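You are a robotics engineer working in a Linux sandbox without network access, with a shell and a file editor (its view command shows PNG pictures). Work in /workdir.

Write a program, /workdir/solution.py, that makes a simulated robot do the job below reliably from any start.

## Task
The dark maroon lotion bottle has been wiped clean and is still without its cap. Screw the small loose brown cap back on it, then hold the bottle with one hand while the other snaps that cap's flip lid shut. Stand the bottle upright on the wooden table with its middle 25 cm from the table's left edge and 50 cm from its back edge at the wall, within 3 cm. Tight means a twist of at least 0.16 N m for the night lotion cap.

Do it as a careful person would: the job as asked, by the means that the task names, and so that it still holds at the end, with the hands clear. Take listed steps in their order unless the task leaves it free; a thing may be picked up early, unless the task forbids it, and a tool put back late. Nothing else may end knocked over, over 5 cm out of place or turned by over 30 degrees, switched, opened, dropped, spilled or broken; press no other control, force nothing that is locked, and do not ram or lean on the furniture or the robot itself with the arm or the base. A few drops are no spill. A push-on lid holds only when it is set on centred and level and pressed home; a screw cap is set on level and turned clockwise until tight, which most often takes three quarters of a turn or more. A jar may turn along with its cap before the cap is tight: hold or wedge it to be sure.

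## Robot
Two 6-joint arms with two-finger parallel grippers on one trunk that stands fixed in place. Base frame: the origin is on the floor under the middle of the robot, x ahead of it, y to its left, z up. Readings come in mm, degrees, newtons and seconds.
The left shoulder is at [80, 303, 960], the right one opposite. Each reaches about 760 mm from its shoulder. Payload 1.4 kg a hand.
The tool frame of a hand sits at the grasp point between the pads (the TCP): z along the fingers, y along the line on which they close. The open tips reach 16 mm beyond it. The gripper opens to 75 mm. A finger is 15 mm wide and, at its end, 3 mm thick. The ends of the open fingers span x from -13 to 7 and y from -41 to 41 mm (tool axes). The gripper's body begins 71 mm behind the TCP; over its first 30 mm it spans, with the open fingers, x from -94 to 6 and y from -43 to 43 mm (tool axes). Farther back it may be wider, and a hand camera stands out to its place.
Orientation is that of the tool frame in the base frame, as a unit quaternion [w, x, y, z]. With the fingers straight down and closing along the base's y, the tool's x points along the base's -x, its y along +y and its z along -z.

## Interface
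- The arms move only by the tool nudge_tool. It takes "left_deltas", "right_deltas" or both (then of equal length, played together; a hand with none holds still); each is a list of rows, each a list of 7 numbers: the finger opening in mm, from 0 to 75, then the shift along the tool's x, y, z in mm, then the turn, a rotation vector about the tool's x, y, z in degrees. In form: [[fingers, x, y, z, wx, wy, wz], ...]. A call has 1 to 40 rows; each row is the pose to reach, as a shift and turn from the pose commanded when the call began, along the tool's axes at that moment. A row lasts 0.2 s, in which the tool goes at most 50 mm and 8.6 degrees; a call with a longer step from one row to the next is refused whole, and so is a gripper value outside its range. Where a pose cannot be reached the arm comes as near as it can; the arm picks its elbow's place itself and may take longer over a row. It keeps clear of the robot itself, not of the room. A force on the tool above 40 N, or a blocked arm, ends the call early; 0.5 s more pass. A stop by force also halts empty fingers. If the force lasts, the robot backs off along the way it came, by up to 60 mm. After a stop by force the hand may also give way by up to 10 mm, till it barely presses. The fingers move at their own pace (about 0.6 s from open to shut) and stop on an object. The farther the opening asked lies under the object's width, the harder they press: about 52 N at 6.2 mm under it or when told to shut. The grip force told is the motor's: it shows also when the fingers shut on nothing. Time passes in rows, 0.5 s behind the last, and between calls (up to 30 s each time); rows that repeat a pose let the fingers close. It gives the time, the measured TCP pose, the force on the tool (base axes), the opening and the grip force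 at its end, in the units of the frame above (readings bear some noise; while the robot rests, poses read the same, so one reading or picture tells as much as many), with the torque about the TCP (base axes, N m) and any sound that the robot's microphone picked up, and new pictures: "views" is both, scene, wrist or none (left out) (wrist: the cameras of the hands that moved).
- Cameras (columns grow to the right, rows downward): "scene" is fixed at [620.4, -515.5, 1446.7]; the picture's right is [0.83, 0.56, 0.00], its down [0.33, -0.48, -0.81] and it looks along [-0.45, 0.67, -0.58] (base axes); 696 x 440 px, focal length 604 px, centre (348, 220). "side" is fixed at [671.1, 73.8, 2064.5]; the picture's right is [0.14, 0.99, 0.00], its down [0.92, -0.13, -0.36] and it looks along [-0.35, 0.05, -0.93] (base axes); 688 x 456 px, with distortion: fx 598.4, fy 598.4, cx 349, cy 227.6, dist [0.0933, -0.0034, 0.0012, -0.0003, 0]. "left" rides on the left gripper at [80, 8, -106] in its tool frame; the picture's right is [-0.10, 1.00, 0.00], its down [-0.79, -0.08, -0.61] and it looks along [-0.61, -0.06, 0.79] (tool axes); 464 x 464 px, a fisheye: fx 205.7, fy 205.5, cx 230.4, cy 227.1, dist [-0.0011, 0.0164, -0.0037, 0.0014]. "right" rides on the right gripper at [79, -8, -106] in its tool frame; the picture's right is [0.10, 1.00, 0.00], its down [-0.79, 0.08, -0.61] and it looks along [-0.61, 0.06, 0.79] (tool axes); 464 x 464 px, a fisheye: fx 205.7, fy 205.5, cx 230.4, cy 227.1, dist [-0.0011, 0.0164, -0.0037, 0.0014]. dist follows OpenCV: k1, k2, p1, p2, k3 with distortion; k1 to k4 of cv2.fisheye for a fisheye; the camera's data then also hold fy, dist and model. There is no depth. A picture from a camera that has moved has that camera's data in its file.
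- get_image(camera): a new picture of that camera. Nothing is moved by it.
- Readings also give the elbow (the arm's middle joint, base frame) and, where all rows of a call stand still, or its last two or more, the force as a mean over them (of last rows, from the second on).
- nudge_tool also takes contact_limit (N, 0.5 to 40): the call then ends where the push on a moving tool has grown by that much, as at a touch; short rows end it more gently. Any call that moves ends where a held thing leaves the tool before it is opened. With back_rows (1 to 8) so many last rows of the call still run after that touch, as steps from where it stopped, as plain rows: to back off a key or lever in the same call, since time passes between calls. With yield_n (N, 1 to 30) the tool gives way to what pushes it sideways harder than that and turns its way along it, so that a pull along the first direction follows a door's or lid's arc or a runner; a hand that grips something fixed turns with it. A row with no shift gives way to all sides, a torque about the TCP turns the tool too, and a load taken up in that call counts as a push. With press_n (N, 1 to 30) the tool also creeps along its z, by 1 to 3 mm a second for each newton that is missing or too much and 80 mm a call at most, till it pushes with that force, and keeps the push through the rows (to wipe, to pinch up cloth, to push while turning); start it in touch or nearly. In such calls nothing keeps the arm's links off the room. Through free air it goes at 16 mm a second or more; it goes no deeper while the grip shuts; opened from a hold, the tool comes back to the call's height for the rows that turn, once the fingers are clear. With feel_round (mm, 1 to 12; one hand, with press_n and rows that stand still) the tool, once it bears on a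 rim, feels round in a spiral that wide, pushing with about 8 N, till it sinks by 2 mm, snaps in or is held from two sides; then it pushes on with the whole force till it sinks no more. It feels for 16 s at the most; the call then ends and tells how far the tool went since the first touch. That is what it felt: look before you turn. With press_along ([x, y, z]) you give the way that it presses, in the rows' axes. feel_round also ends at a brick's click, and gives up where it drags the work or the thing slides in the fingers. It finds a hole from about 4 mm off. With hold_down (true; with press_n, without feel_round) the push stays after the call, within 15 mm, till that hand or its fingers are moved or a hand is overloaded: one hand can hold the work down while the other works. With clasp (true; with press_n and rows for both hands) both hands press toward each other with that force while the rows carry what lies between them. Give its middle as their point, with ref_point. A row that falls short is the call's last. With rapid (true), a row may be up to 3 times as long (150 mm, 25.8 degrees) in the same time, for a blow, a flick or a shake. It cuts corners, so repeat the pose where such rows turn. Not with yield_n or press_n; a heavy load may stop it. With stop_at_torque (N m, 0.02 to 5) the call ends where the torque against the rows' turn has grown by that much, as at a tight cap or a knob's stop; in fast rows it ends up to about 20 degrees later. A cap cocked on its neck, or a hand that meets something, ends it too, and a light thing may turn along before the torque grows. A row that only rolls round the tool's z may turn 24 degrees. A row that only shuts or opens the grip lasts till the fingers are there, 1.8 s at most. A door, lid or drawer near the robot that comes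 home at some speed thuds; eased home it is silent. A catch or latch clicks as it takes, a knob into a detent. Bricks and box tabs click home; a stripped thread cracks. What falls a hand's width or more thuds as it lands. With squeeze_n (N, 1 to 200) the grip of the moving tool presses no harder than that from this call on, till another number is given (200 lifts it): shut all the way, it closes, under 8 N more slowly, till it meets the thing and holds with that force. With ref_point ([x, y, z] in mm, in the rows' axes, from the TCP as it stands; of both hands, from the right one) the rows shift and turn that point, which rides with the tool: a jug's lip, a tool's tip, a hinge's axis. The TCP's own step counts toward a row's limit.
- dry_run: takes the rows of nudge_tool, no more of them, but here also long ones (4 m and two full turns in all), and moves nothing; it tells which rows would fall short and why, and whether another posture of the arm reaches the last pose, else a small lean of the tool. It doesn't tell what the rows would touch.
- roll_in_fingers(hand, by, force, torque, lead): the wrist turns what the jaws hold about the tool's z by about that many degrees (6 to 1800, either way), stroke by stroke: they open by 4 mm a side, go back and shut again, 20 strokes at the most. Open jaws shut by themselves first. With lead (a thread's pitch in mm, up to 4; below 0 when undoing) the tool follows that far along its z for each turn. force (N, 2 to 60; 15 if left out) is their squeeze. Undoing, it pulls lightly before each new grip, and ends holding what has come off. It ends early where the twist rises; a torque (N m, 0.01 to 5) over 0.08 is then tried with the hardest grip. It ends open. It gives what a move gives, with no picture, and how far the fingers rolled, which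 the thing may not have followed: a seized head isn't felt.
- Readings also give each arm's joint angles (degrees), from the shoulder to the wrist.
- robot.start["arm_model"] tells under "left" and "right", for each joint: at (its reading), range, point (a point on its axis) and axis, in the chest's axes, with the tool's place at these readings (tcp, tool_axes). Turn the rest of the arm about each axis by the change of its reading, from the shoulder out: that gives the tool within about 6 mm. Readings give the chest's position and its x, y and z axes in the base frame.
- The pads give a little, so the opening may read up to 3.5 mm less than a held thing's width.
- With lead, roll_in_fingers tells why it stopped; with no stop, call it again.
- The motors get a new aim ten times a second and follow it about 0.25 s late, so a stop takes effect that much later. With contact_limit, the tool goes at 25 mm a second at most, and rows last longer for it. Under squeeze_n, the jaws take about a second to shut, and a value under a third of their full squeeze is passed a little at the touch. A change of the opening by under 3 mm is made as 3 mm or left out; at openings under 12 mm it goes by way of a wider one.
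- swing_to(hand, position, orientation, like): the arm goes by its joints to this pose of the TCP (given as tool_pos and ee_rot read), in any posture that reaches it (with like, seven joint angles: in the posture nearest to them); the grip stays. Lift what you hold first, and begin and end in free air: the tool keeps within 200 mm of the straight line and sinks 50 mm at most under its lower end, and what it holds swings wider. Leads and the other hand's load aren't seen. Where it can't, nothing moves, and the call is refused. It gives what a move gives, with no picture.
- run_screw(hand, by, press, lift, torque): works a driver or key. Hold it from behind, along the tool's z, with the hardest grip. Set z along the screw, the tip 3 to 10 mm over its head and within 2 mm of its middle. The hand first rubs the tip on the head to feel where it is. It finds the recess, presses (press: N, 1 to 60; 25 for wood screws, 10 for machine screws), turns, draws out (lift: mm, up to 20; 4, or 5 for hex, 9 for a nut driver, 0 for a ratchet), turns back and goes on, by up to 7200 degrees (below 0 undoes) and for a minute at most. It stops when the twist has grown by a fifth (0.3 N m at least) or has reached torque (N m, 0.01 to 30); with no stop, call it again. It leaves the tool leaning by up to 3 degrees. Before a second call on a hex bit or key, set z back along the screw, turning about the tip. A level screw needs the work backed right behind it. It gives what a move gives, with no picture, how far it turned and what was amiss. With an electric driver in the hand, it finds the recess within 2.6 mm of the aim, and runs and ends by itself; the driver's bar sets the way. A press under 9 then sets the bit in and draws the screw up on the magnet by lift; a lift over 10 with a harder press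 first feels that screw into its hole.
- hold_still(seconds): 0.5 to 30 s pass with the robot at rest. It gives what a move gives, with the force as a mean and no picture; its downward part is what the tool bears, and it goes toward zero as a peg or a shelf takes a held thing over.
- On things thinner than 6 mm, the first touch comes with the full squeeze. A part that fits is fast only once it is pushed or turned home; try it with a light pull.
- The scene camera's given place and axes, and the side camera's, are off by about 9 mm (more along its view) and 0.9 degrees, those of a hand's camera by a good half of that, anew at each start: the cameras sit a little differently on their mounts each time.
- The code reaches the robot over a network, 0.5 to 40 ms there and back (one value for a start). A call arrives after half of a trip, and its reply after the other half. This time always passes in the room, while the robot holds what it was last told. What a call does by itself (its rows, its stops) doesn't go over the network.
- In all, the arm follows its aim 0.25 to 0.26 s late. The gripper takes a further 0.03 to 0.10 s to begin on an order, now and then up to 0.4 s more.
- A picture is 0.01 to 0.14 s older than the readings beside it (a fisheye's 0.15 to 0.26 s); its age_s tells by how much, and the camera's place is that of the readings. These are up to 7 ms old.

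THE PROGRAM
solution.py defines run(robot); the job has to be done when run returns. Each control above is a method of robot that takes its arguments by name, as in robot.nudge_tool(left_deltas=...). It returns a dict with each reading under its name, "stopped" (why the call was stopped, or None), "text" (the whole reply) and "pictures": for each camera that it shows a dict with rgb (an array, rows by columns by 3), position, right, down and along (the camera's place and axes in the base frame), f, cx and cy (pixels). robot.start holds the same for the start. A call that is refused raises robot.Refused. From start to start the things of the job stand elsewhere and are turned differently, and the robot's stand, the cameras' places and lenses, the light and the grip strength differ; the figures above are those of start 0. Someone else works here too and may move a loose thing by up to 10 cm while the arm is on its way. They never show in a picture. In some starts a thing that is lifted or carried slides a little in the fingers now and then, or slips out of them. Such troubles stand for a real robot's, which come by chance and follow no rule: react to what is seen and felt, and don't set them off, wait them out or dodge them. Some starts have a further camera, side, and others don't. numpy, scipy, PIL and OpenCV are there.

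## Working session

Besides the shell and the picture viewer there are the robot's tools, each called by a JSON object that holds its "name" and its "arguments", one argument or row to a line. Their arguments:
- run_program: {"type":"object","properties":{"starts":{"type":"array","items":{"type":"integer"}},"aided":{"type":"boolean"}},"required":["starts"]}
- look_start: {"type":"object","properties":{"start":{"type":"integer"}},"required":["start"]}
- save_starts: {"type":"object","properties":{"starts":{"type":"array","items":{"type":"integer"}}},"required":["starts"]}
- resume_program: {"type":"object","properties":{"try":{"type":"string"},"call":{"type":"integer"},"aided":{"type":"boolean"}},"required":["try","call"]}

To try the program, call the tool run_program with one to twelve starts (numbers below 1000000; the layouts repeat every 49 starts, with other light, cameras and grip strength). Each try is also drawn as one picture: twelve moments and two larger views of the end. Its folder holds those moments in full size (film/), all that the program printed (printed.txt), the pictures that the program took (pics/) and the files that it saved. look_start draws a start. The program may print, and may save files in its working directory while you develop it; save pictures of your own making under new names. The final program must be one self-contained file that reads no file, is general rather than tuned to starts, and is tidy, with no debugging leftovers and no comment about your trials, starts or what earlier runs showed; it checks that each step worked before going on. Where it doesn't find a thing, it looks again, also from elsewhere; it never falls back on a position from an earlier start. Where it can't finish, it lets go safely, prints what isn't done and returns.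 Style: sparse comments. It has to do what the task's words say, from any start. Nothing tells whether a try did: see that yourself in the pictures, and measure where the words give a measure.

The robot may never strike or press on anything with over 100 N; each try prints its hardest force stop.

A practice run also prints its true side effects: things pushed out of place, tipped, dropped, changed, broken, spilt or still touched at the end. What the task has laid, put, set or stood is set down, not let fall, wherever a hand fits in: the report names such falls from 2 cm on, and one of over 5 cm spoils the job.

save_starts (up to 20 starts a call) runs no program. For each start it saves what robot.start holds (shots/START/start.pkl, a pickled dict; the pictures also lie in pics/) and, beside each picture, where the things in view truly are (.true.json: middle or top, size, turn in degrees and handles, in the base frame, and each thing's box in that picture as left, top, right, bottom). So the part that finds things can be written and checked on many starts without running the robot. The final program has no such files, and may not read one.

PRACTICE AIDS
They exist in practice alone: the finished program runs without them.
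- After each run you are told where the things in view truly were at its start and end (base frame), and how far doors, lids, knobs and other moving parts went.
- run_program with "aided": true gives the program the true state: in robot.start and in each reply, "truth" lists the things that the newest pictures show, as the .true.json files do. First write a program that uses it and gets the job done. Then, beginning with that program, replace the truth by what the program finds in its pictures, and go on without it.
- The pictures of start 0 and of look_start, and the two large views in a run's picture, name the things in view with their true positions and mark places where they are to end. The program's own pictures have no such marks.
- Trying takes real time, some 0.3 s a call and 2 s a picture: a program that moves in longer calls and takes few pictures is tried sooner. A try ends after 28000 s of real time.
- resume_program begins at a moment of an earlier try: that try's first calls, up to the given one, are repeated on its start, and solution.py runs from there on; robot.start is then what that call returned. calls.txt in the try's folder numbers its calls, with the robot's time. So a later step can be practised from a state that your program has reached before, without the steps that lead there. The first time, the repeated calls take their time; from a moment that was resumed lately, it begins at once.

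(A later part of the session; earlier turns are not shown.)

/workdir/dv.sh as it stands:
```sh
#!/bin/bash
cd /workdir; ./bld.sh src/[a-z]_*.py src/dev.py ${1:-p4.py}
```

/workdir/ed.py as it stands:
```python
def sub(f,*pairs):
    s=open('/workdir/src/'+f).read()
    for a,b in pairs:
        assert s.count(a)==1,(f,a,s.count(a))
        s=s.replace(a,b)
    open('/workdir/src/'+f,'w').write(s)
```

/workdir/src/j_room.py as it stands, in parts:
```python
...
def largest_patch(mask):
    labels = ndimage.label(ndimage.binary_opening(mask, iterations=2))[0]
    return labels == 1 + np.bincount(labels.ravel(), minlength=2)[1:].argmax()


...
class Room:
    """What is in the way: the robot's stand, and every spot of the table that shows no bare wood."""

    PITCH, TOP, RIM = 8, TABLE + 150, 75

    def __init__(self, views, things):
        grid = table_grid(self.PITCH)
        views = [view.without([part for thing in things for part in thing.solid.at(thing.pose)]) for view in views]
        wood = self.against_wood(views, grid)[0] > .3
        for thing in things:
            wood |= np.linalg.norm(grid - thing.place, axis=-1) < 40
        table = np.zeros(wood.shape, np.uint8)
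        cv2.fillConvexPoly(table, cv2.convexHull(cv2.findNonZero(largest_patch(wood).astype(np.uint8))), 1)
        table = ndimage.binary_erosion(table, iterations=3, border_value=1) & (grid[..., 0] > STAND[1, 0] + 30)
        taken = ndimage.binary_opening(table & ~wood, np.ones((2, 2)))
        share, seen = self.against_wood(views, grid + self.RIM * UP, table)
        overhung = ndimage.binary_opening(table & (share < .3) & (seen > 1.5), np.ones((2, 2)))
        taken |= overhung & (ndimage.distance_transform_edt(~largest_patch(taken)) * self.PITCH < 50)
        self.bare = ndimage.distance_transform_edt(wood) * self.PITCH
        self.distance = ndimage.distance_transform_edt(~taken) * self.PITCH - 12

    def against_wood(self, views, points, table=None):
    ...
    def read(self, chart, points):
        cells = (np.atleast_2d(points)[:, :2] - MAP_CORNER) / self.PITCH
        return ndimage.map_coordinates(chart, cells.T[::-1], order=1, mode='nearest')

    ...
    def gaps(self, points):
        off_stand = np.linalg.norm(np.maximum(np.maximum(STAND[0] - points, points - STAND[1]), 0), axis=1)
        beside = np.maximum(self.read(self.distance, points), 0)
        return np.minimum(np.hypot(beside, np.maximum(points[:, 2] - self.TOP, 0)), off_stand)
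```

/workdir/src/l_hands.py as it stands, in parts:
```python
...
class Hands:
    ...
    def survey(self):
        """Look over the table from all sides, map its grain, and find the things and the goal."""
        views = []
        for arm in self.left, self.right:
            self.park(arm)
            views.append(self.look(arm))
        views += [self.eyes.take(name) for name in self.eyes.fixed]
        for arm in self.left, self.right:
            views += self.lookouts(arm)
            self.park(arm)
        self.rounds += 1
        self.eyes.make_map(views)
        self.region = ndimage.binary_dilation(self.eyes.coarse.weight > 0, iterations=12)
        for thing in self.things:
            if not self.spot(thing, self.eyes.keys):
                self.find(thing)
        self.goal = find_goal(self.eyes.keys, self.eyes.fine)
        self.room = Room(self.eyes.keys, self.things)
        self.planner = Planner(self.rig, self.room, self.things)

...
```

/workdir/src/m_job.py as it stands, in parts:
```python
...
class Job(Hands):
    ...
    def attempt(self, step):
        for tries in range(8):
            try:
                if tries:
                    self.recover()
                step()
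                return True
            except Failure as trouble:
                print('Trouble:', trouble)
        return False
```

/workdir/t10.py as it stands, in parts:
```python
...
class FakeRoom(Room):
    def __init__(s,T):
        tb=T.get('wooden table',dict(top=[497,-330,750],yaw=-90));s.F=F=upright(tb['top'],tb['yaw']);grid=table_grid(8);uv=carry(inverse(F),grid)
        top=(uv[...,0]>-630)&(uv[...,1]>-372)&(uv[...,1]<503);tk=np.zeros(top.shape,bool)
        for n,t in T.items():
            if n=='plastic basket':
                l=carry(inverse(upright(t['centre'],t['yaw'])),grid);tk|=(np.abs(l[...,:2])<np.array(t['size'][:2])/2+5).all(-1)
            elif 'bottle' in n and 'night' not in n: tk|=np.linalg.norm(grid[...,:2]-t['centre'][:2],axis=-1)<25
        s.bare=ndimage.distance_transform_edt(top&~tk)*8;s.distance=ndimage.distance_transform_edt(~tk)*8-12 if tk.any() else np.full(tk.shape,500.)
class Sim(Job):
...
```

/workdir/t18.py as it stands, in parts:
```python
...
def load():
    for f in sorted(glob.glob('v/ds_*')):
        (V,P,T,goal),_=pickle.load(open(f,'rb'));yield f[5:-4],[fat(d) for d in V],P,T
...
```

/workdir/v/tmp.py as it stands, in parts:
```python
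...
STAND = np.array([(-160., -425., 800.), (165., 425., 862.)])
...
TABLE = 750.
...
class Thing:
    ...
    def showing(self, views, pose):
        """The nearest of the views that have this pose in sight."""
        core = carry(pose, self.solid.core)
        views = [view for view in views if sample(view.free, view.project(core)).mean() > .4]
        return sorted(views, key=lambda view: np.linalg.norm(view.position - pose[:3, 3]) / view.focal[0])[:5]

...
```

View /workdir/runs/029_start227/film.png

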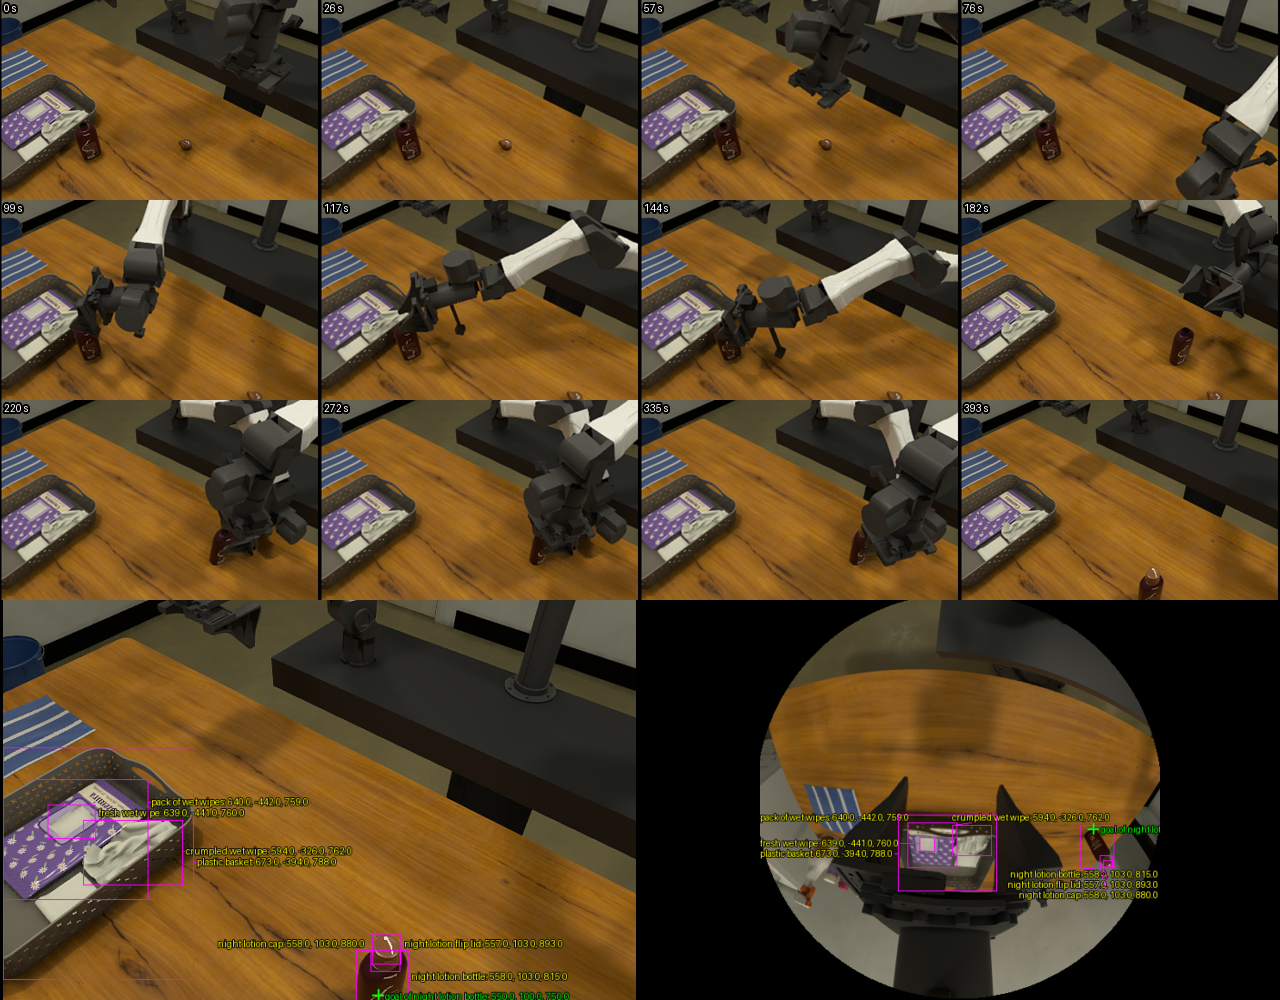

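```bash
cd /workdir && export OMP_NUM_THREADS=1 OPENBLAS_NUM_THREADS=1 && python3 - <<'E'
from ed import sub
sub('j_room.py',
("PITCH, TOP, RIM = 8, TABLE + 150, 75","PITCH, TALL, RIM = 8, 150, 75"),
("        taken |= overhung & (ndimage.distance_transform_edt(~largest_patch(taken)) * self.PITCH < 50)\n        self.bare = ndimage.distance_transform_edt(wood) * self.PITCH\n        self.distance = ndimage.distance_transform_edt(~taken) * self.PITCH - 12\n",
 "        overhung &= self.distances(largest_patch(taken)) < 50\n        self.bare = self.distances(~wood)\n        self.layers = [(self.distances(taken) - 12, self.TALL), (self.distances(taken | overhung) - 12, self.RIM + 10)]\n\n    def distances(self, mask):\n        return ndimage.distance_transform_edt(~mask) * self.PITCH\n"),
("""        off_stand = np.linalg.norm(np.maximum(np.maximum(STAND[0] - points, points - STAND[1]), 0), axis=1)
        beside = np.maximum(self.read(self.distance, points), 0)
        return np.minimum(np.hypot(beside, np.maximum(points[:, 2] - self.TOP, 0)), off_stand)
""","""        gaps = np.linalg.norm(np.maximum(np.maximum(STAND[0] - points, points - STAND[1]), 0), axis=1)
        for chart, height in self.layers:
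            beside, above = self.read(chart, points).clip(0), (points[:, 2] - TABLE - height).clip(0)
            gaps = np.minimum(gaps, np.hypot(beside, above))
        return gaps
"""))
s=open('t10.py').read()
s=s.replace("if tk.any() else np.full(tk.shape,500.)","if tk.any() else np.full(tk.shape,500.);s.layers=[(s.distance,150)]")
open('t10.py','w').write(s)
E
grep -n "TOP\b" src/*.py | grep -v NECK_TOP; python3 - <<'E'
import json,glob
for j in glob.glob('/workdir/shots/31/pics/*.true.json'):
    for t in json.load(open(j))['things']:
        if 'basket' in t['name']: print(t)
E
timeout 280 python3 t35.py 0 | grep -E "FAIL|HANDY|p12|\(31\)|\(47\)|\(44\)|\(21\)| [1-9][0-9]s "
```

```text
119(21) 2s C540,-124,89 B627,-143,122 cR p52 >400,0,0 cL p90 >450,230,0 bR p45w >395,90,160 bR p21u bL p75 >439,199,160
129(31) 2s C421,0,0 B612,-192,161 cL p90 >450,230,0 bR p45 >395,90,160 bR p21u bL p60 >553,101,160
142(44) 1s C530,49,0 B737,-112,82 cL p70 >450,230,0 bR p20w >395,90,160 bR p21u bL p60 >554,150,160
145(47) 1s C455,49,1 B605,-72,78 cL p90 >450,230,0 bR p45w >395,90,160 bR p21u bL p75 >509,154,160
```

```bash
cd /workdir && cat src/a_geom.py src/b_arm.py src/c_rig.py
```

```text
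"""Screw the loose cap on the maroon lotion bottle, snap its lid shut and stand the bottle in its place.

Lengths are in mm, angles in degrees, poses are 4x4 matrices.
"""
from collections import namedtuple
from contextlib import suppress
from copy import copy
from functools import lru_cache

import cv2
import numpy as np
from scipy import fft, linalg, ndimage, spatial
from scipy.spatial.transform import Rotation

RAD = np.pi / 180
UP = np.array([0., 0., 1.])
HANDS = ('left', 'right')


def unit(v):
    v = np.asarray(v, float)
    return v / np.linalg.norm(v, axis=-1, keepdims=True)


def wrap(angle, period=360):
    return (angle + period / 2) % period - period / 2


def heading(azimuth):
    return np.array([np.cos(azimuth * RAD), np.sin(azimuth * RAD), 0.])


def azimuth_of(v):
    return np.arctan2(v[1], v[0]) / RAD


def rotation(vector):
    return cv2.Rodrigues(np.asarray(vector, float) * RAD)[0]


def rotation_vector(matrix):
    return Rotation.from_matrix(matrix[:3, :3]).as_rotvec() / RAD


def frame(position=(0, 0, 0), axes=np.eye(3)):
    pose = np.eye(4)
    pose[:3, :3], pose[:3, 3] = axes, position
    return pose


def frame_from_axes(position, axes):
    u, _, v = np.linalg.svd(np.array(axes, float).T)
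    return frame(position, u @ v)


def inverse(pose):
    return frame(-pose[:3, :3].T @ pose[:3, 3], pose[:3, :3].T)


def carry(pose, points):
    return np.asarray(points, float) @ pose[:3, :3].T + pose[:3, 3]


def displaced(pose, step):
    return frame(pose[:3, 3] + step[:3], rotation(step[3:]) @ pose[:3, :3])


def difference(to, start):
    return np.r_[to[:3, 3] - start[:3, 3], rotation_vector(to[:3, :3] @ start[:3, :3].T)]


def shifted(pose, shift):
    return frame(pose[:3, 3] + shift, pose[:3, :3])


def raised(pose, height):
    return shifted(pose, height * UP)


def turned(pose, point, vector):
    return frame(point, rotation(vector)) @ shifted(pose, -np.asarray(point))


def upright(position, azimuth):
    return frame(position, rotation(azimuth * UP))


def hand_pose(position, azimuth, pitch, camera_up=False):
    """The fingers point along the azimuth, pitch below level, and close on a level line."""
    z = heading(azimuth) * np.cos(pitch * RAD) - UP * np.sin(pitch * RAD)
    y = heading(azimuth + (-90 if camera_up else 90))
    return frame(position, np.column_stack([np.cross(y, z), y, z]))


def through(poses, pace=20, turn=6):
    """Poses at short steps along straight lines from each pose to the next."""
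    dense = []
    for start, end in zip(poses, poses[1:]):
        step = difference(end, start)
        count = int(max(np.linalg.norm(step[:3]) / pace, np.linalg.norm(step[3:]) / turn)) + 1
        dense += [displaced(start, step * k / count) for k in range(1, count + 1)]
    return dense


class Failure(Exception):
    """A step did not work; the message tells what is wrong."""


# ---------------------------------------------------------------- arms

JOINTS = [0, 1, 3, 4, 5, 6]
FRICTION_LAG = np.array([.25, .75, .45, .3, .25, .35])
SAG = np.array([0, 1.1, 1.3, 5, 5, 5]) / 1000
# Spread of the six joints' angles, of the camera's mount and of the arm's stand (shifts, then turns).
CONSTANT_ERROR = np.r_[[1.2, 1.8, 1.8, 2.5, 1.5, 1.5], [1.5, 1.5, 2, .4, .4, .4], [5, 5, 3, .2, .2, .5]]
SMOOTH_ERROR = np.r_[[.15, .3, .3, .4, .3, .3], [.7] * 3, [.1] * 3, [0] * 6]
CHANCE_ERROR = np.r_[[.15, .07, .07, .12, .15, .25], [.3] * 3, [.05] * 3, [0] * 6]


def box(xs, ys, zs):
    return np.array([(x, y, z) for x in xs for y in ys for z in zs], float)


def tube(start, end, radius, count=12):
    start, end = np.array(start, float), np.array(end, float)
    across = np.linalg.svd((end - start)[None])[2][1:]
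    angles = np.arange(count) * 2 * np.pi / count
    ring = radius * np.column_stack([np.cos(angles), np.sin(angles)]) @ across
    return np.vstack([start + ring, end + ring])


def gripper_parts(opening):
    """Convex pieces of a hand in its tool frame: the fingers' ends and roots, racks, body, motor, camera."""
    end = np.array([(7, 0, 16), (7, 3, 16), (-4, 0, 16), (-4, 3, 16),
                    (6, 0, -17), (6, 12, -17), (-36, 0, -17), (-36, 4, -17)])
    root = np.vstack([end[4:], [(6, 27, -45), (6, 27, -62), (6, 0, -71), (-88, 0, -71), (-88, 6, -71)]])
    fingers = [(part + (0, opening / 2, 0)) * (1, side, 1) for part in (end, root) for side in (-1, 1)]
    rack = box((-30, 7), (-52, 52), (-76, -61))
    return fingers + [rack, box((-94, 6), (-43, 43), (-101, -71)), tube((-44, 0, -101), (-44, 0, -200), 33),
                      box((62, 102), (-26, 26), (-128, -90))]


def filled(parts, pitch):
    """Points throughout convex pieces: their corners, and others about this far apart."""
    shares = np.linspace(0, 1, 7)[:, None, None, None]
    points = np.vstack([(part[:, None] * shares + part * (1 - shares)).reshape(-1, 3) for part in parts])
    return np.vstack([*parts, points[np.unique(np.round(points / pitch), axis=0, return_index=True)[1]]])


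def balls(centres, radius):
    return np.column_stack([centres, np.full(len(centres), radius)])


@lru_cache(None)
def hand_points(opening):
    parts = gripper_parts(opening)
    return filled(parts[:-2] + parts[-1:], 22)


STAND = np.array([(-160., -425., 800.), (165., 425., 862.)])
STAND_FRONT = [box((90, STAND[1, 0] + 5), (y, y + 72), STAND[:, 2]) for y in range(-430, 420, 72)]


class Arm:
    """Kinematics of one arm, and a regression of where its hand truly is against its readings."""

    def __init__(self, name, model, chest):
        self.name = name
        self.at = np.array(model['at'])[JOINTS]
        self.range = np.array(model['range'])[JOINTS]
        self.points = np.array(model['point'])[JOINTS] + chest
        self.axes = unit(np.array(model['axis'])[JOINTS])
        self.tool = frame_from_axes(np.array(model['tcp']) + chest, model['tool_axes'])
        p, a, z = self.points, self.axes, self.tool[:3, 2]
        wrist = p[5] + a[5] * ((p[4] - p[5]) @ a[5])
        self.wrist = carry(inverse(self.tool), wrist)
        self.base = np.r_[p[0, :2], p[1, 2]]
        self.links = np.linalg.norm([p[1] - self.base, p[2] - p[1], p[3] - p[2], wrist - p[3]], axis=1)
        normal = heading(azimuth_of(wrist - self.base) + 90)
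        self.signs = np.sign([a[0, 2], *(a[1:4] @ normal), np.cross(a[4], z) @ normal, a[5] @ z])
        self.zero = self.at - self.signs * self.plain_angles(self.tool)
        self.samples, self.weights = [], None
        self.mount = self.command = self.read = self.q = self.grip = self.torque = None
        self.opening, self.anchored = 75., False

    def forward(self, q):
        """The tool's pose as it is read, and a point and the axis of each joint."""
        pose, points, axes = np.eye(4), [], []
        for point, axis, angle in zip(self.points, self.axes, q - self.at):
            points.append(carry(pose, point))
            axes.append(pose[:3, :3] @ axis)
            turn = rotation(axis * angle)
            pose = pose @ frame(point - turn @ point, turn)
        return pose @ self.tool, np.array(points), np.array(axes)

    def plain_angles(self, pose):
        offset, upper, lower, drop = self.links
        wrist = carry(pose, self.wrist) - self.base
        bearing = np.arctan2(wrist[1], wrist[0])
        c, s, (x, y, z) = np.cos(bearing), np.sin(bearing), pose[:3, :3].T
        dip, lean = np.arctan2(z[2], z[0] * c + z[1] * s), z[1] * c - z[0] * s
        r = np.hypot(wrist[0], wrist[1]) - offset - drop * np.cos(dip)
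        h = wrist[2] - drop * np.sin(dip)
        bend = (upper ** 2 + r * r + h * h - lower ** 2) / (2 * upper * np.hypot(r, h))
        if abs(bend) > 1:
            return None
        first = np.arctan2(h, r) + np.arccos(bend)
        second = np.arctan2(h - upper * np.sin(first), r - upper * np.cos(first))
        roll = np.arctan2(x[1] * c - x[0] * s, y[1] * c - y[0] * s)
        return np.array([bearing, -first, first - second, second - dip, np.arcsin(lean), roll]) / RAD

    def joints(self, pose):
        angles = self.plain_angles(pose)
        if angles is None:
            return None
        middle = self.range.mean(1)
        return middle + wrap(self.signs * angles + self.zero - middle)

    def slack(self, q):
        """Degrees left to the nearest joint's end; the elbow ends where it is nearly straight."""
        return min((q - self.range[:, 0]).min(), (self.range[:, 1] - q).min(), (q[2] - self.zero[2] - 14) / 2)

    def sources(self, q):
        """The camera's pose as it is read, and how each source of error moves it."""
        pose, points, axes = self.forward(q)
        camera, tool = pose @ self.mount, pose[:3, :3].T
        pivots = np.vstack([points, [camera[:3, 3]] * 3, [self.base] * 3])
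        turns = np.vstack([axes, tool, np.eye(3)])
        turns = np.hstack([np.cross(turns, camera[:3, 3] - pivots) * RAD, turns])
        shifts = np.hstack([np.vstack([tool, np.eye(3)]), np.zeros((6, 3))])
        return camera, np.vstack([turns[:6], shifts[:3], turns[6:9], shifts[3:], turns[9:]]).T

    @staticmethod
    def covariance(a, b):
        """Between the camera's errors at two lists of (joint angles, sources, ...)."""
        gap = np.array([s[0] for s in a])[:, None] - np.array([s[0] for s in b])
        near = np.exp(-((gap / [25, 25, 25, 25, 25, 60]) ** 2).sum(-1) / 2)[..., None]
        variance = CONSTANT_ERROR ** 2 + near * SMOOTH_ERROR ** 2
        variance = variance + (np.abs(gap).max(-1, keepdims=True) < 1e-9) * CHANCE_ERROR ** 2
        left = np.array([s[1] for s in a])[:, None] * variance[:, :, None]
        full = left @ np.array([s[1].T for s in b])
        return full.transpose(0, 2, 1, 3).reshape(6 * len(a), 6 * len(b))

    def gram(self):
        return self.covariance(self.samples, self.samples) + linalg.block_diag(*[s[3] for s in self.samples])

    def learn(self, q, camera, doubt):
        """Take in where the hand's camera was found at these joint angles."""
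        read, sources = self.sources(q)
        self.samples.append((q, sources, difference(camera, read), doubt))
        self.weights = np.linalg.solve(self.gram(), np.concatenate([s[2] for s in self.samples]))

    def camera(self, q):
        read, sources = self.sources(q)
        if not self.samples:
            return read
        return displaced(read, self.covariance([(q, sources)], self.samples) @ self.weights)

    def doubt(self, q):
        here = [(q, self.sources(q)[1])]
        doubt = self.covariance(here, here)
        if self.samples:
            shared = self.covariance(here, self.samples)
            doubt = doubt - shared @ np.linalg.solve(self.gram(), shared.T)
        return doubt

    def pose(self, q=None):
        """Where the fingers truly are."""
        return self.camera(self.q if q is None else q) @ inverse(self.mount)

    def solve(self, target, margin=1):
        """Joint angles that truly bring the fingers to the target, or None."""
        q, aim = self.joints(target), target
        for _ in range(3):
            if q is None:
                return None
            aim = target @ inverse(self.pose(q)) @ aim
            q = self.joints(aim)
        return q if q is not None and self.slack(q) >= margin else None

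    def parts(self, q, opening):
        """Convex pieces of the hand, then of the arm, in the room."""
        pose, (_, shoulder, elbow, knuckle, _, _) = self.pose(q), self.forward(q)[1]
        wrist = carry(pose, self.wrist)
        past = unit(wrist - knuckle) * 35
        links = [tube(knuckle - past, wrist + past, 55), tube(elbow, knuckle, 50), tube(shoulder, elbow, 50)]
        return [carry(pose, part) for part in gripper_parts(opening)] + links

    def balls(self, q, opening, girth=44):
        """The hand and the arm as centres and radii."""
        pose, (_, shoulder, elbow, knuckle, _, _) = self.pose(q), self.forward(q)[1]
        motor, wrist = carry(pose, [(-44, 0, -110), self.wrist])
        links = np.vstack([np.linspace(wrist, knuckle, 3), np.linspace(knuckle, elbow, 7),
                           np.linspace(elbow, shoulder, 5)])
        return np.vstack([balls(carry(pose, hand_points(5 * round(opening / 5))), 0),
                          balls(np.linspace(motor, wrist, 3), 33), balls(links, girth)])

    def bulk(self, q, opening):
        """The space that the other arm has to keep out of."""
        return self.balls(q, opening, 65) + (0, 0, 0, 5)

    def sag(self, q):
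        """How far the joints give under the bottle's weight."""
        pose, points, axes = self.forward(q)
        return -SAG * np.cross(axes, pose[:3, 3] - points)[:, 2]

    def lowest(self, q):
        return carry(self.pose(q), hand_points(75))[:, 2].min()

    def lifted(self, q, height):
        """These joint angles with the shoulder raised till the whole hand is above the height."""
        q = q.copy()
        while self.lowest(q) < height and q[1] > self.range[1, 0] + 2:
            q[1] -= 1
        return q


# ---------------------------------------------------------------- moving

ROW_SHIFT, ROW_TURN, ROWS = 40, 7.5, 40
TRAVEL_HEIGHT = 935


class Rig:
    """Sends motions to the robot and keeps the arms' state up to date."""

    def __init__(self, robot):
        self.robot = robot
        start = robot.start
        self.arms = {hand: Arm(hand, start['arm_model'][hand], np.array(start['chest position'])) for hand in HANDS}
        self.left, self.right = self.arms['left'], self.arms['right']
        self.clicks = 0
        self.note(start)
        for hand, arm in self.arms.items():
            picture = start['pictures'].get(hand) or robot.get_image(camera=hand)['pictures'][hand]
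            arm.command = arm.read
            arm.mount = inverse(arm.read) @ camera_pose(picture)

    def note(self, reply):
        for hand, arm in self.arms.items():
            w, x, y, z = reply[hand + '_ee_rot']
            arm.read = frame(reply[hand + '_tool_pos'], Rotation.from_quat([x, y, z, w]).as_matrix())
            arm.q = np.array(reply[hand + '_joint angles'])[JOINTS]
            fine = arm.joints(arm.read)
            if fine is not None and np.abs(fine - arm.q).max() < .5:
                arm.q = fine
            arm.grip = reply[hand + '_grip_width']
            arm.torque = np.array(reply[hand + '_ft_torque'])

    def call(self, control, **arguments):
        try:
            reply = getattr(self.robot, control)(**arguments)
        except self.robot.Refused as refusal:
            raise Failure('%s was refused: %s' % (control, refusal)) from None
        self.clicks += 'heard: click' in reply['text']
        self.note(reply)
        return reply

    def other(self, arm):
        return self.right if arm is self.left else self.left

    def play(self, arm, poses, opening=None, **options):
        """Run through poses given as readings."""
        if opening is not None:
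            arm.opening = float(opening)
        dense = through([arm.command, *poses], 48, 8.4)
        for first in range(0, len(dense), ROWS):
            part = dense[first:first + ROWS]
            steps = [inverse(arm.command) @ pose for pose in part]
            rows = [[arm.opening, *step[:3, 3].tolist(), *rotation_vector(step).tolist()] for step in steps]
            reply = self.call('nudge_tool', **{arm.name + '_deltas': rows}, **options)
            arm.command = part[-1]
            if reply['stopped'] or 'out of reach' in reply['text']:
                arm.command, arm.anchored = arm.read, False
                raise Failure('the %s arm was stopped: %s' % (arm.name, reply['stopped'] or 'out of reach'))

    def swing(self, arm, q):
        pose = arm.forward(q)[0]
        x, y, z, w = Rotation.from_matrix(pose[:3, :3]).as_quat().tolist()
        reply = self.call('swing_to', hand=arm.name, position=pose[:3, 3].tolist(), orientation=[w, x, y, z],
                          like=np.insert(q, 2, 0).tolist())
        arm.command, arm.anchored = (arm.read, False) if reply['stopped'] else (pose, True)

    def astray(self, arm):
        """Whether the robot's aim may differ from the one kept here; only a swing sets it outright."""
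        q = arm.joints(arm.command)
        return not arm.anchored or q is None or (np.abs(q - arm.q) > 2 * FRICTION_LAG + .6).any()

    def follow(self, arm, path, laden=False, **options):
        """Run through joint angles, each joint led by what its friction holds it back."""
        poses, last, lead = [], arm.q, np.zeros(6)
        for q in path:
            lead = np.where(np.abs(q - last) > .03, np.sign(q - last), lead)
            poses.append(arm.forward(q + lead * FRICTION_LAG - laden * arm.sag(q))[0])
            last = q
        self.play(arm, poses + poses[-1:], **options)

    def line(self, arm, *targets, pace=ROW_SHIFT, turn=ROW_TURN, **options):
        path = [arm.solve(pose, -3) for pose in through([arm.pose(), *targets], pace, turn)]
        if any(q is None for q in path):
            raise Failure('the %s hand cannot reach its aim' % arm.name)
        self.follow(arm, path, **options)

    def settle(self):
        self.call('hold_still', seconds=.5)

    def jaws(self, arm, opening):
        """Open or shut the fingers where the hand is, once no strain is left in the arm."""
        self.play(arm, [arm.read] * 2)
        self.play(arm, [arm.command] * 3, opening)
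        return arm.grip

    def route(self, arm, goal, height=TRAVEL_HEIGHT):
        """Joint angles that go up, across above everything on the table, and down to the goal."""
        step = difference(arm.pose(goal), arm.pose())
        if np.linalg.norm(step[:3]) < 20 and np.linalg.norm(step[3:]) < 10:
            return [goal]
        count = int(max(np.linalg.norm(step[:3]) / ROW_SHIFT, np.abs(goal - arm.q).max() / ROW_TURN)) + 3
        return [arm.lifted(q, height) for q in np.linspace(arm.q, goal, count)] + [goal]
```

```bash
cd /workdir && cat src/e_map.py src/g_fit.py
```

```text
# ---------------------------------------------------------------- the table's grain as a map

MAP_CORNER, MAP_SIZE = np.array([60., -600.]), np.array([1120., 1400.])
FIXED_CAMERA_ERROR = np.array([9, 9, 9, .8, .8, .8])


def table_grid(pitch):
    x, y = np.meshgrid(*[corner + np.arange(0, size, pitch) for corner, size in zip(MAP_CORNER, MAP_SIZE)])
    return np.stack([x, y, np.full_like(x, TABLE)], -1)


def plane_motion(view, points, slopes):
    """How the map's value under a pixel changes as the camera shifts and turns."""
    ray = points - view.position
    normal = np.column_stack([slopes, -(slopes * ray[:, :2]).sum(1) / ray[:, 2]])
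    return np.hstack([normal, np.cross(ray, normal) * RAD])


class Mosaic:
    """The grain seen from above, blended from many pictures, for finding where a camera truly was."""

    def __init__(self, pitch):
        self.pitch, self.grid = pitch, table_grid(pitch)
        self.value = self.weight = self.slopes = None

    def flatten(self, view, reach=500):
        """The view's grain on the table's plane: the window of the map, the grain and its weight."""
        middle = view.position + unit(view.pose[:3, 2]) * (100 if view.fisheye else 500)
        reach = reach if view.fisheye else 2000
        low, high = np.maximum((middle[:2] - MAP_CORNER + [[-reach], [reach]]) / self.pitch, 8 * np.array([[0], [1]]))
        window = np.s_[int(low[1]):int(high[1]), int(low[0]):int(high[0])]
        points = self.grid[window]
        pixels, footprint = view.project(points), view.footprint(points) / self.pitch
        soft = np.clip(2 - 3 * footprint, 0, 1).astype(np.float32)
        light = sample(view.log_light, pixels) * (1 - soft) + sample(view.soft_light, pixels) * soft
        mask = ((sample(view.inner_wood, pixels) > .99) & (footprint < 3.5)).astype(np.float32)
        cover = blur(mask, 5) + 1e-4
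        grain = blur(light * mask, 1) / (blur(mask, 1) + 1e-4) - blur(light * mask, 5) / cover
        grain = np.clip(grain, -.15, .15) * mask
        grain = np.clip(grain / np.sqrt(blur(grain ** 2, 5) / cover + .008 ** 2), -2.5, 2.5)
        return window, grain, (mask * cover / (1 + (footprint / 1.3) ** 3)).astype(np.float32)

    def build(self, views):
        layers = [self.flatten(view) for view in views]
        total, self.weight = np.zeros((2, *self.grid.shape[:2]), np.float32)
        for window, grain, weight in layers:
            total[window] += grain * weight
            self.weight[window] += weight
        self.value = total / (self.weight + 1e-6)
        self.slopes = np.stack(np.gradient(self.value, self.pitch)[::-1], -1)
        self.slopes *= cv2.erode((self.weight > 0).astype(np.uint8), np.ones((3, 3), np.uint8))[..., None]
        return layers

    def search(self, view, turns, span):
        """Try these turns of the camera, each with all shifts within the span, and keep the best match."""
        start, best, steps = view.pose, (0, view.pose), int(span / self.pitch)
        for turn in turns:
            view.pose = displaced(start, np.r_[0, 0, 0, turn])
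            window, grain, weight = self.flatten(view, 300)
            trust = np.minimum(self.weight[window] * 3, 1)
            shape = [fft.next_fast_len(n + steps, True) for n in grain.shape]
            match, overlap = [
                np.roll(fft.irfft2(np.conj(fft.rfft2(a, shape)) * fft.rfft2(b, shape), shape),
                        (steps, steps), (0, 1))[:2 * steps + 1, :2 * steps + 1]
                for a, b in ((grain * weight, self.value[window] * trust), (weight, trust))]
            score = match / np.sqrt(np.maximum(overlap, 0) + 200)
            row, column = np.unravel_index(score.argmax(), score.shape)
            if score.max() > best[0]:
                best = score.max(), shifted(view.pose, np.array([column - steps, row - steps, 0]) * self.pitch)
        view.pose = best[1]

    def align(self, view, expected, doubt, rounds=6, reach=500):
        """Refine the camera's pose; returns how well the grain agrees, and what the picture alone tells."""
        agreement, information = 0, np.zeros((6, 6))
        for _ in range(rounds):
            window, grain, weight = self.flatten(view, reach)
            weight = weight * np.minimum(self.weight[window] * 3, 1)
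            used = weight > .02
            if used.sum() < 300:
                return 0, information
            seen, known, weight = grain[used], self.value[window][used], weight[used]
            agreement = (weight * seen) @ known / np.sqrt((weight @ seen ** 2) * (weight @ known ** 2))
            motion = plane_motion(view, self.grid[window][used], self.slopes[window][used])
            weighted = motion.T * (weight / (1 + (seen - known) ** 2 / 2) / 30)
            information, prior = weighted @ motion, np.linalg.inv(doubt)
            pull = 1.7 * weighted @ (seen - known) - prior @ difference(view.pose, expected)
            step = np.linalg.solve(information + prior, pull)
            view.pose = displaced(view.pose, step)
            if np.abs(step * [1, 1, 1, 5, 5, 5]).max() < .08:
                break
        return agreement, information

    def adjust(self, views, doubt, rounds):
        """Move all cameras at once till their pictures agree; doubt is the covariance of their given poses."""
        prior = np.linalg.inv(doubt)
        for _ in range(rounds):
            layers = self.build(views)
            used = self.weight > .05
            used[::2, 1::2] = used[1::2, ::2] = False
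            index = np.cumsum(used).reshape(used.shape) - 1
            shared, total = np.zeros((used.sum(), len(views), 6), np.float32), np.full(used.sum(), 1e-6)
            misfit, own, pull = np.zeros(used.sum()), [], []
            for k, (view, (window, grain, weight)) in enumerate(zip(views, layers)):
                here = used[window] & (weight > 0)
                rows, error = index[window][here], (grain - self.value[window])[here]
                motion = plane_motion(view, self.grid[window][here], self.slopes[window][here])
                weight = weight[here] / (1 + error ** 2 / 2) / 15
                shared[rows, k] = weighted = motion * weight[:, None]
                total[rows] += weight
                misfit[rows] += weight * error
                own.append(weighted.T @ motion)
                pull.append(weighted.T @ error)
            shared = shared.reshape(len(total), -1).astype(float)
            information = linalg.block_diag(*own) - (shared.T / total) @ shared
            pull = np.concatenate(pull) - shared.T @ (misfit / total)
            errors = np.concatenate([difference(view.pose, view.given) for view in views])
            steps = np.linalg.solve(information + prior, 1.5 * pull - prior @ errors)
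            for view, step in zip(views, steps.reshape(-1, 6)):
                view.pose = displaced(view.pose, step)
        self.build(views)


# ---------------------------------------------------------------- outlines

def spaced(line, pixels, spacing=2):
    """Points along a line at even steps in a picture, with the line's direction at each."""
    run = np.r_[0, np.cumsum(np.linalg.norm(np.diff(pixels, axis=0), axis=1) + 1e-6)]
    place = np.interp(np.arange(spacing / 2, run[-1], spacing), run, np.arange(len(run)))
    ways = np.diff(line, axis=0)[place.astype(int)]
    return line[place.astype(int)] + ways * (place % 1)[:, None], unit(ways)


class Solid:
    """Convex pieces, some points deep inside them, and the rim of a glossy face that shows like an outline."""

    def __init__(self, *parts, core=None, face=None):
        self.parts, self.core, self.face = parts, core, face
        self.corners = np.vstack(parts)
        self.points = filled([part[::max(len(part) // 14, 1)] for part in parts], 12)

    def at(self, pose):
        return [carry(pose, part) for part in self.parts]

    def placed(self, pose):
        return Solid(*self.at(pose), face=None if self.face is None else carry(pose, self.face))

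    def balls(self, pose):
        return balls(carry(pose, self.points), 2)

    def outline(self, view, pose):
        ahead = unit(carry(pose, self.corners.mean(0)) - view.position)
        right = unit(np.cross(view.pose[:3, 1], ahead))
        basis = np.column_stack([right, np.cross(ahead, right)]) * view.focal[0]

        def flat(points):
            ray = points - view.position
            return ray @ basis / np.maximum(ray @ ahead, 10)[:, None]

        rings, parts = [], self.at(pose)
        if self.face is not None:
            face = carry(pose, self.face)
            parts += [face] * int(unit(face.mean(0) - parts[0].mean(0)) @ ahead < -.3)
        for part in parts:
            order = cv2.convexHull(flat(part).astype(np.float32), returnPoints=False).ravel()
            rings.append(part[np.r_[order, order[0]]])
        corners, found = [flat(ring) for ring in rings], []
        for k, (ring, own) in enumerate(zip(rings, corners)):
            points, ways = spaced(ring, own)
            bare, pixels = np.ones(len(points), bool), flat(points)
            for other in corners[k == len(self.parts):len(self.parts)]:
                if other is not own:
                    inward = unit(np.diff(other, axis=0) + 1e-9)[:, ::-1] * [-1, 1]
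                    bare &= (pixels @ inward.T - (other[:-1] * inward).sum(1)).min(1) < -1
            found.append(np.hstack([points, ways])[bare])
        return np.hsplit(np.vstack(found), 2)


class Fingertips:
    """The edges of both fingers that their own camera sees."""

    EDGE = np.array([(-26, .8, -6), (-16.5, 0, 3.6), (-4.4, -.2, 15.6), (-1.7, -.2, 16.9), (7.9, -.3, 16.3),
                     (6.9, 2.5, 16.3), (6.2, 5.1, 4), (4.7, 8.1, -6), (5, 12.2, -17)])

    def __init__(self, opening):
        self.lines = [((self.EDGE + (0, opening / 2, 0)) * (1, side, 1))[::side] for side in (-1, 1)]

    def outline(self, view, pose):
        lines = [carry(pose, line) for line in self.lines]
        return np.hsplit(np.vstack([np.hstack(spaced(line, view.project(line), 1.5)) for line in lines]), 2)


def edge_profiles(view, shape, pose, reach):
    """Across each visible point of the outline: how much the picture brightens outward, and how the point moves."""
    points, ways = shape.outline(view, pose)
    pixels = view.project(points)
    seen = sample(view.free, pixels) > .5
    points, ways, pixels = points[seen], ways[seen], pixels[seen]
    outward = unit(view.project(points + .1 * ways) - pixels + 1e-12)[:, ::-1] * [1, -1]
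    slopes = ((view.project(points[:, None] + .1 * np.eye(3)) - pixels[:, None]) * outward[:, None]).sum(-1) * 10
    across = pixels[:, None] + outward[:, None] * np.arange(-reach - 1, reach + 2)[:, None]
    rise = 0
    for image in view.contrasts:
        values = sample(image, across)
        rise = np.maximum(rise, (values[:, 2:] - values[:, :-2]) / (ndimage.uniform_filter1d(values, 7)[:, 1:-1] + 14))
    rise = rise * (sample(view.free, across[:, 1:-1]) > .9)
    return rise, np.hstack([slopes, np.cross(points - pose[:3, 3], slopes) * RAD])


def fit(views, shape, expected, spread, scales=(1, .6, .35, .2)):
    """The pose near the expected one whose outline lies best on edges, how well it does, and on how many points."""
    spread = np.maximum(spread, 1e-3)
    pose, chance = expected, np.random.default_rng(0)

    def profiles(reach):
        return [np.vstack(both) for both in zip(*[edge_profiles(view, shape, pose, reach) for view in views])]

    rise, motion = profiles(3)
    if len(rise) < 12:
        return expected, 0., 0
    for scale in scales:
        sway = np.linalg.norm(motion * spread * scale, axis=1)
        reach = int(np.clip(2.5 * np.percentile(sway, 80), 4, 45))
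        rise, motion = profiles(reach)
        if len(rise) < 12:
            return expected, 0., 0
        votes = ndimage.gaussian_filter1d(ndimage.maximum_filter1d(rise / (rise + .25), 1 + 2 * (reach // 14)),
                                          .5 + reach / 16)
        steps, best = np.zeros((1, 6)), np.zeros(6)
        for narrow in (1, .4, .2):
            steps = np.vstack([best, best + chance.normal(size=(160, 6)) * spread * scale * narrow])
            places = np.clip(np.round(steps @ motion.T).astype(int) + reach, 0, 2 * reach)
            cost = (((difference(pose, expected) + steps) / spread) ** 2).sum(1) / 2
            best = steps[(votes[np.arange(len(votes)), places].sum(1) - cost).argmax()]
        pose = displaced(pose, best)
    offsets = np.arange(-3, 4)
    for width in (2, 1.5, 1.2, 1.2, 1.2):
        rise, motion = profiles(3)
        near = rise ** 2 * np.exp(-(offsets / width) ** 2 / 2)
        gaps, strength = near @ offsets / (near.sum(1) + 1e-9), np.sqrt(near.max(1))
        weighted = motion.T * (strength / (strength + .15)) ** 2 / (1 + gaps ** 2) * 2
        pose = displaced(pose, np.linalg.solve(weighted @ motion + np.diag(spread ** -2),
                                               1.3 * weighted @ gaps - difference(pose, expected) / spread ** 2))
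    rise = profiles(3)[0][:, 3]
    return pose, (rise / (rise + .25)).sum() / max(len(rise), 12), len(rise)
```

```bash
cd /workdir && python3 - <<'E'
from ed import sub
sub('l_hands.py',
("""        for thing in self.things:
            before = thing.pose
            if any(load.thing is thing for load in self.loads.values()) or not thing.showing(views, before):
                continue
""","""        for thing in self.things:
            before, held = thing.pose, any(load.thing is thing for load in self.loads.values())
            if held or before is None or not thing.showing(views, before):
                continue
"""))
sub('m_job.py',("            except Failure as trouble:","            except Exception as trouble:"))
E
./dv.sh; python3 lint.py; df -h /workdir | tail -1; du -sh runs v
```

```text
unused ['_']
undefined ['refusal', 'trouble']
astray {'self'}
route {'self'}
track {'self'}
1850 lines
/dev/vda        252G   11G   71G  14% /
5.8G	runs
3.3G	v
```

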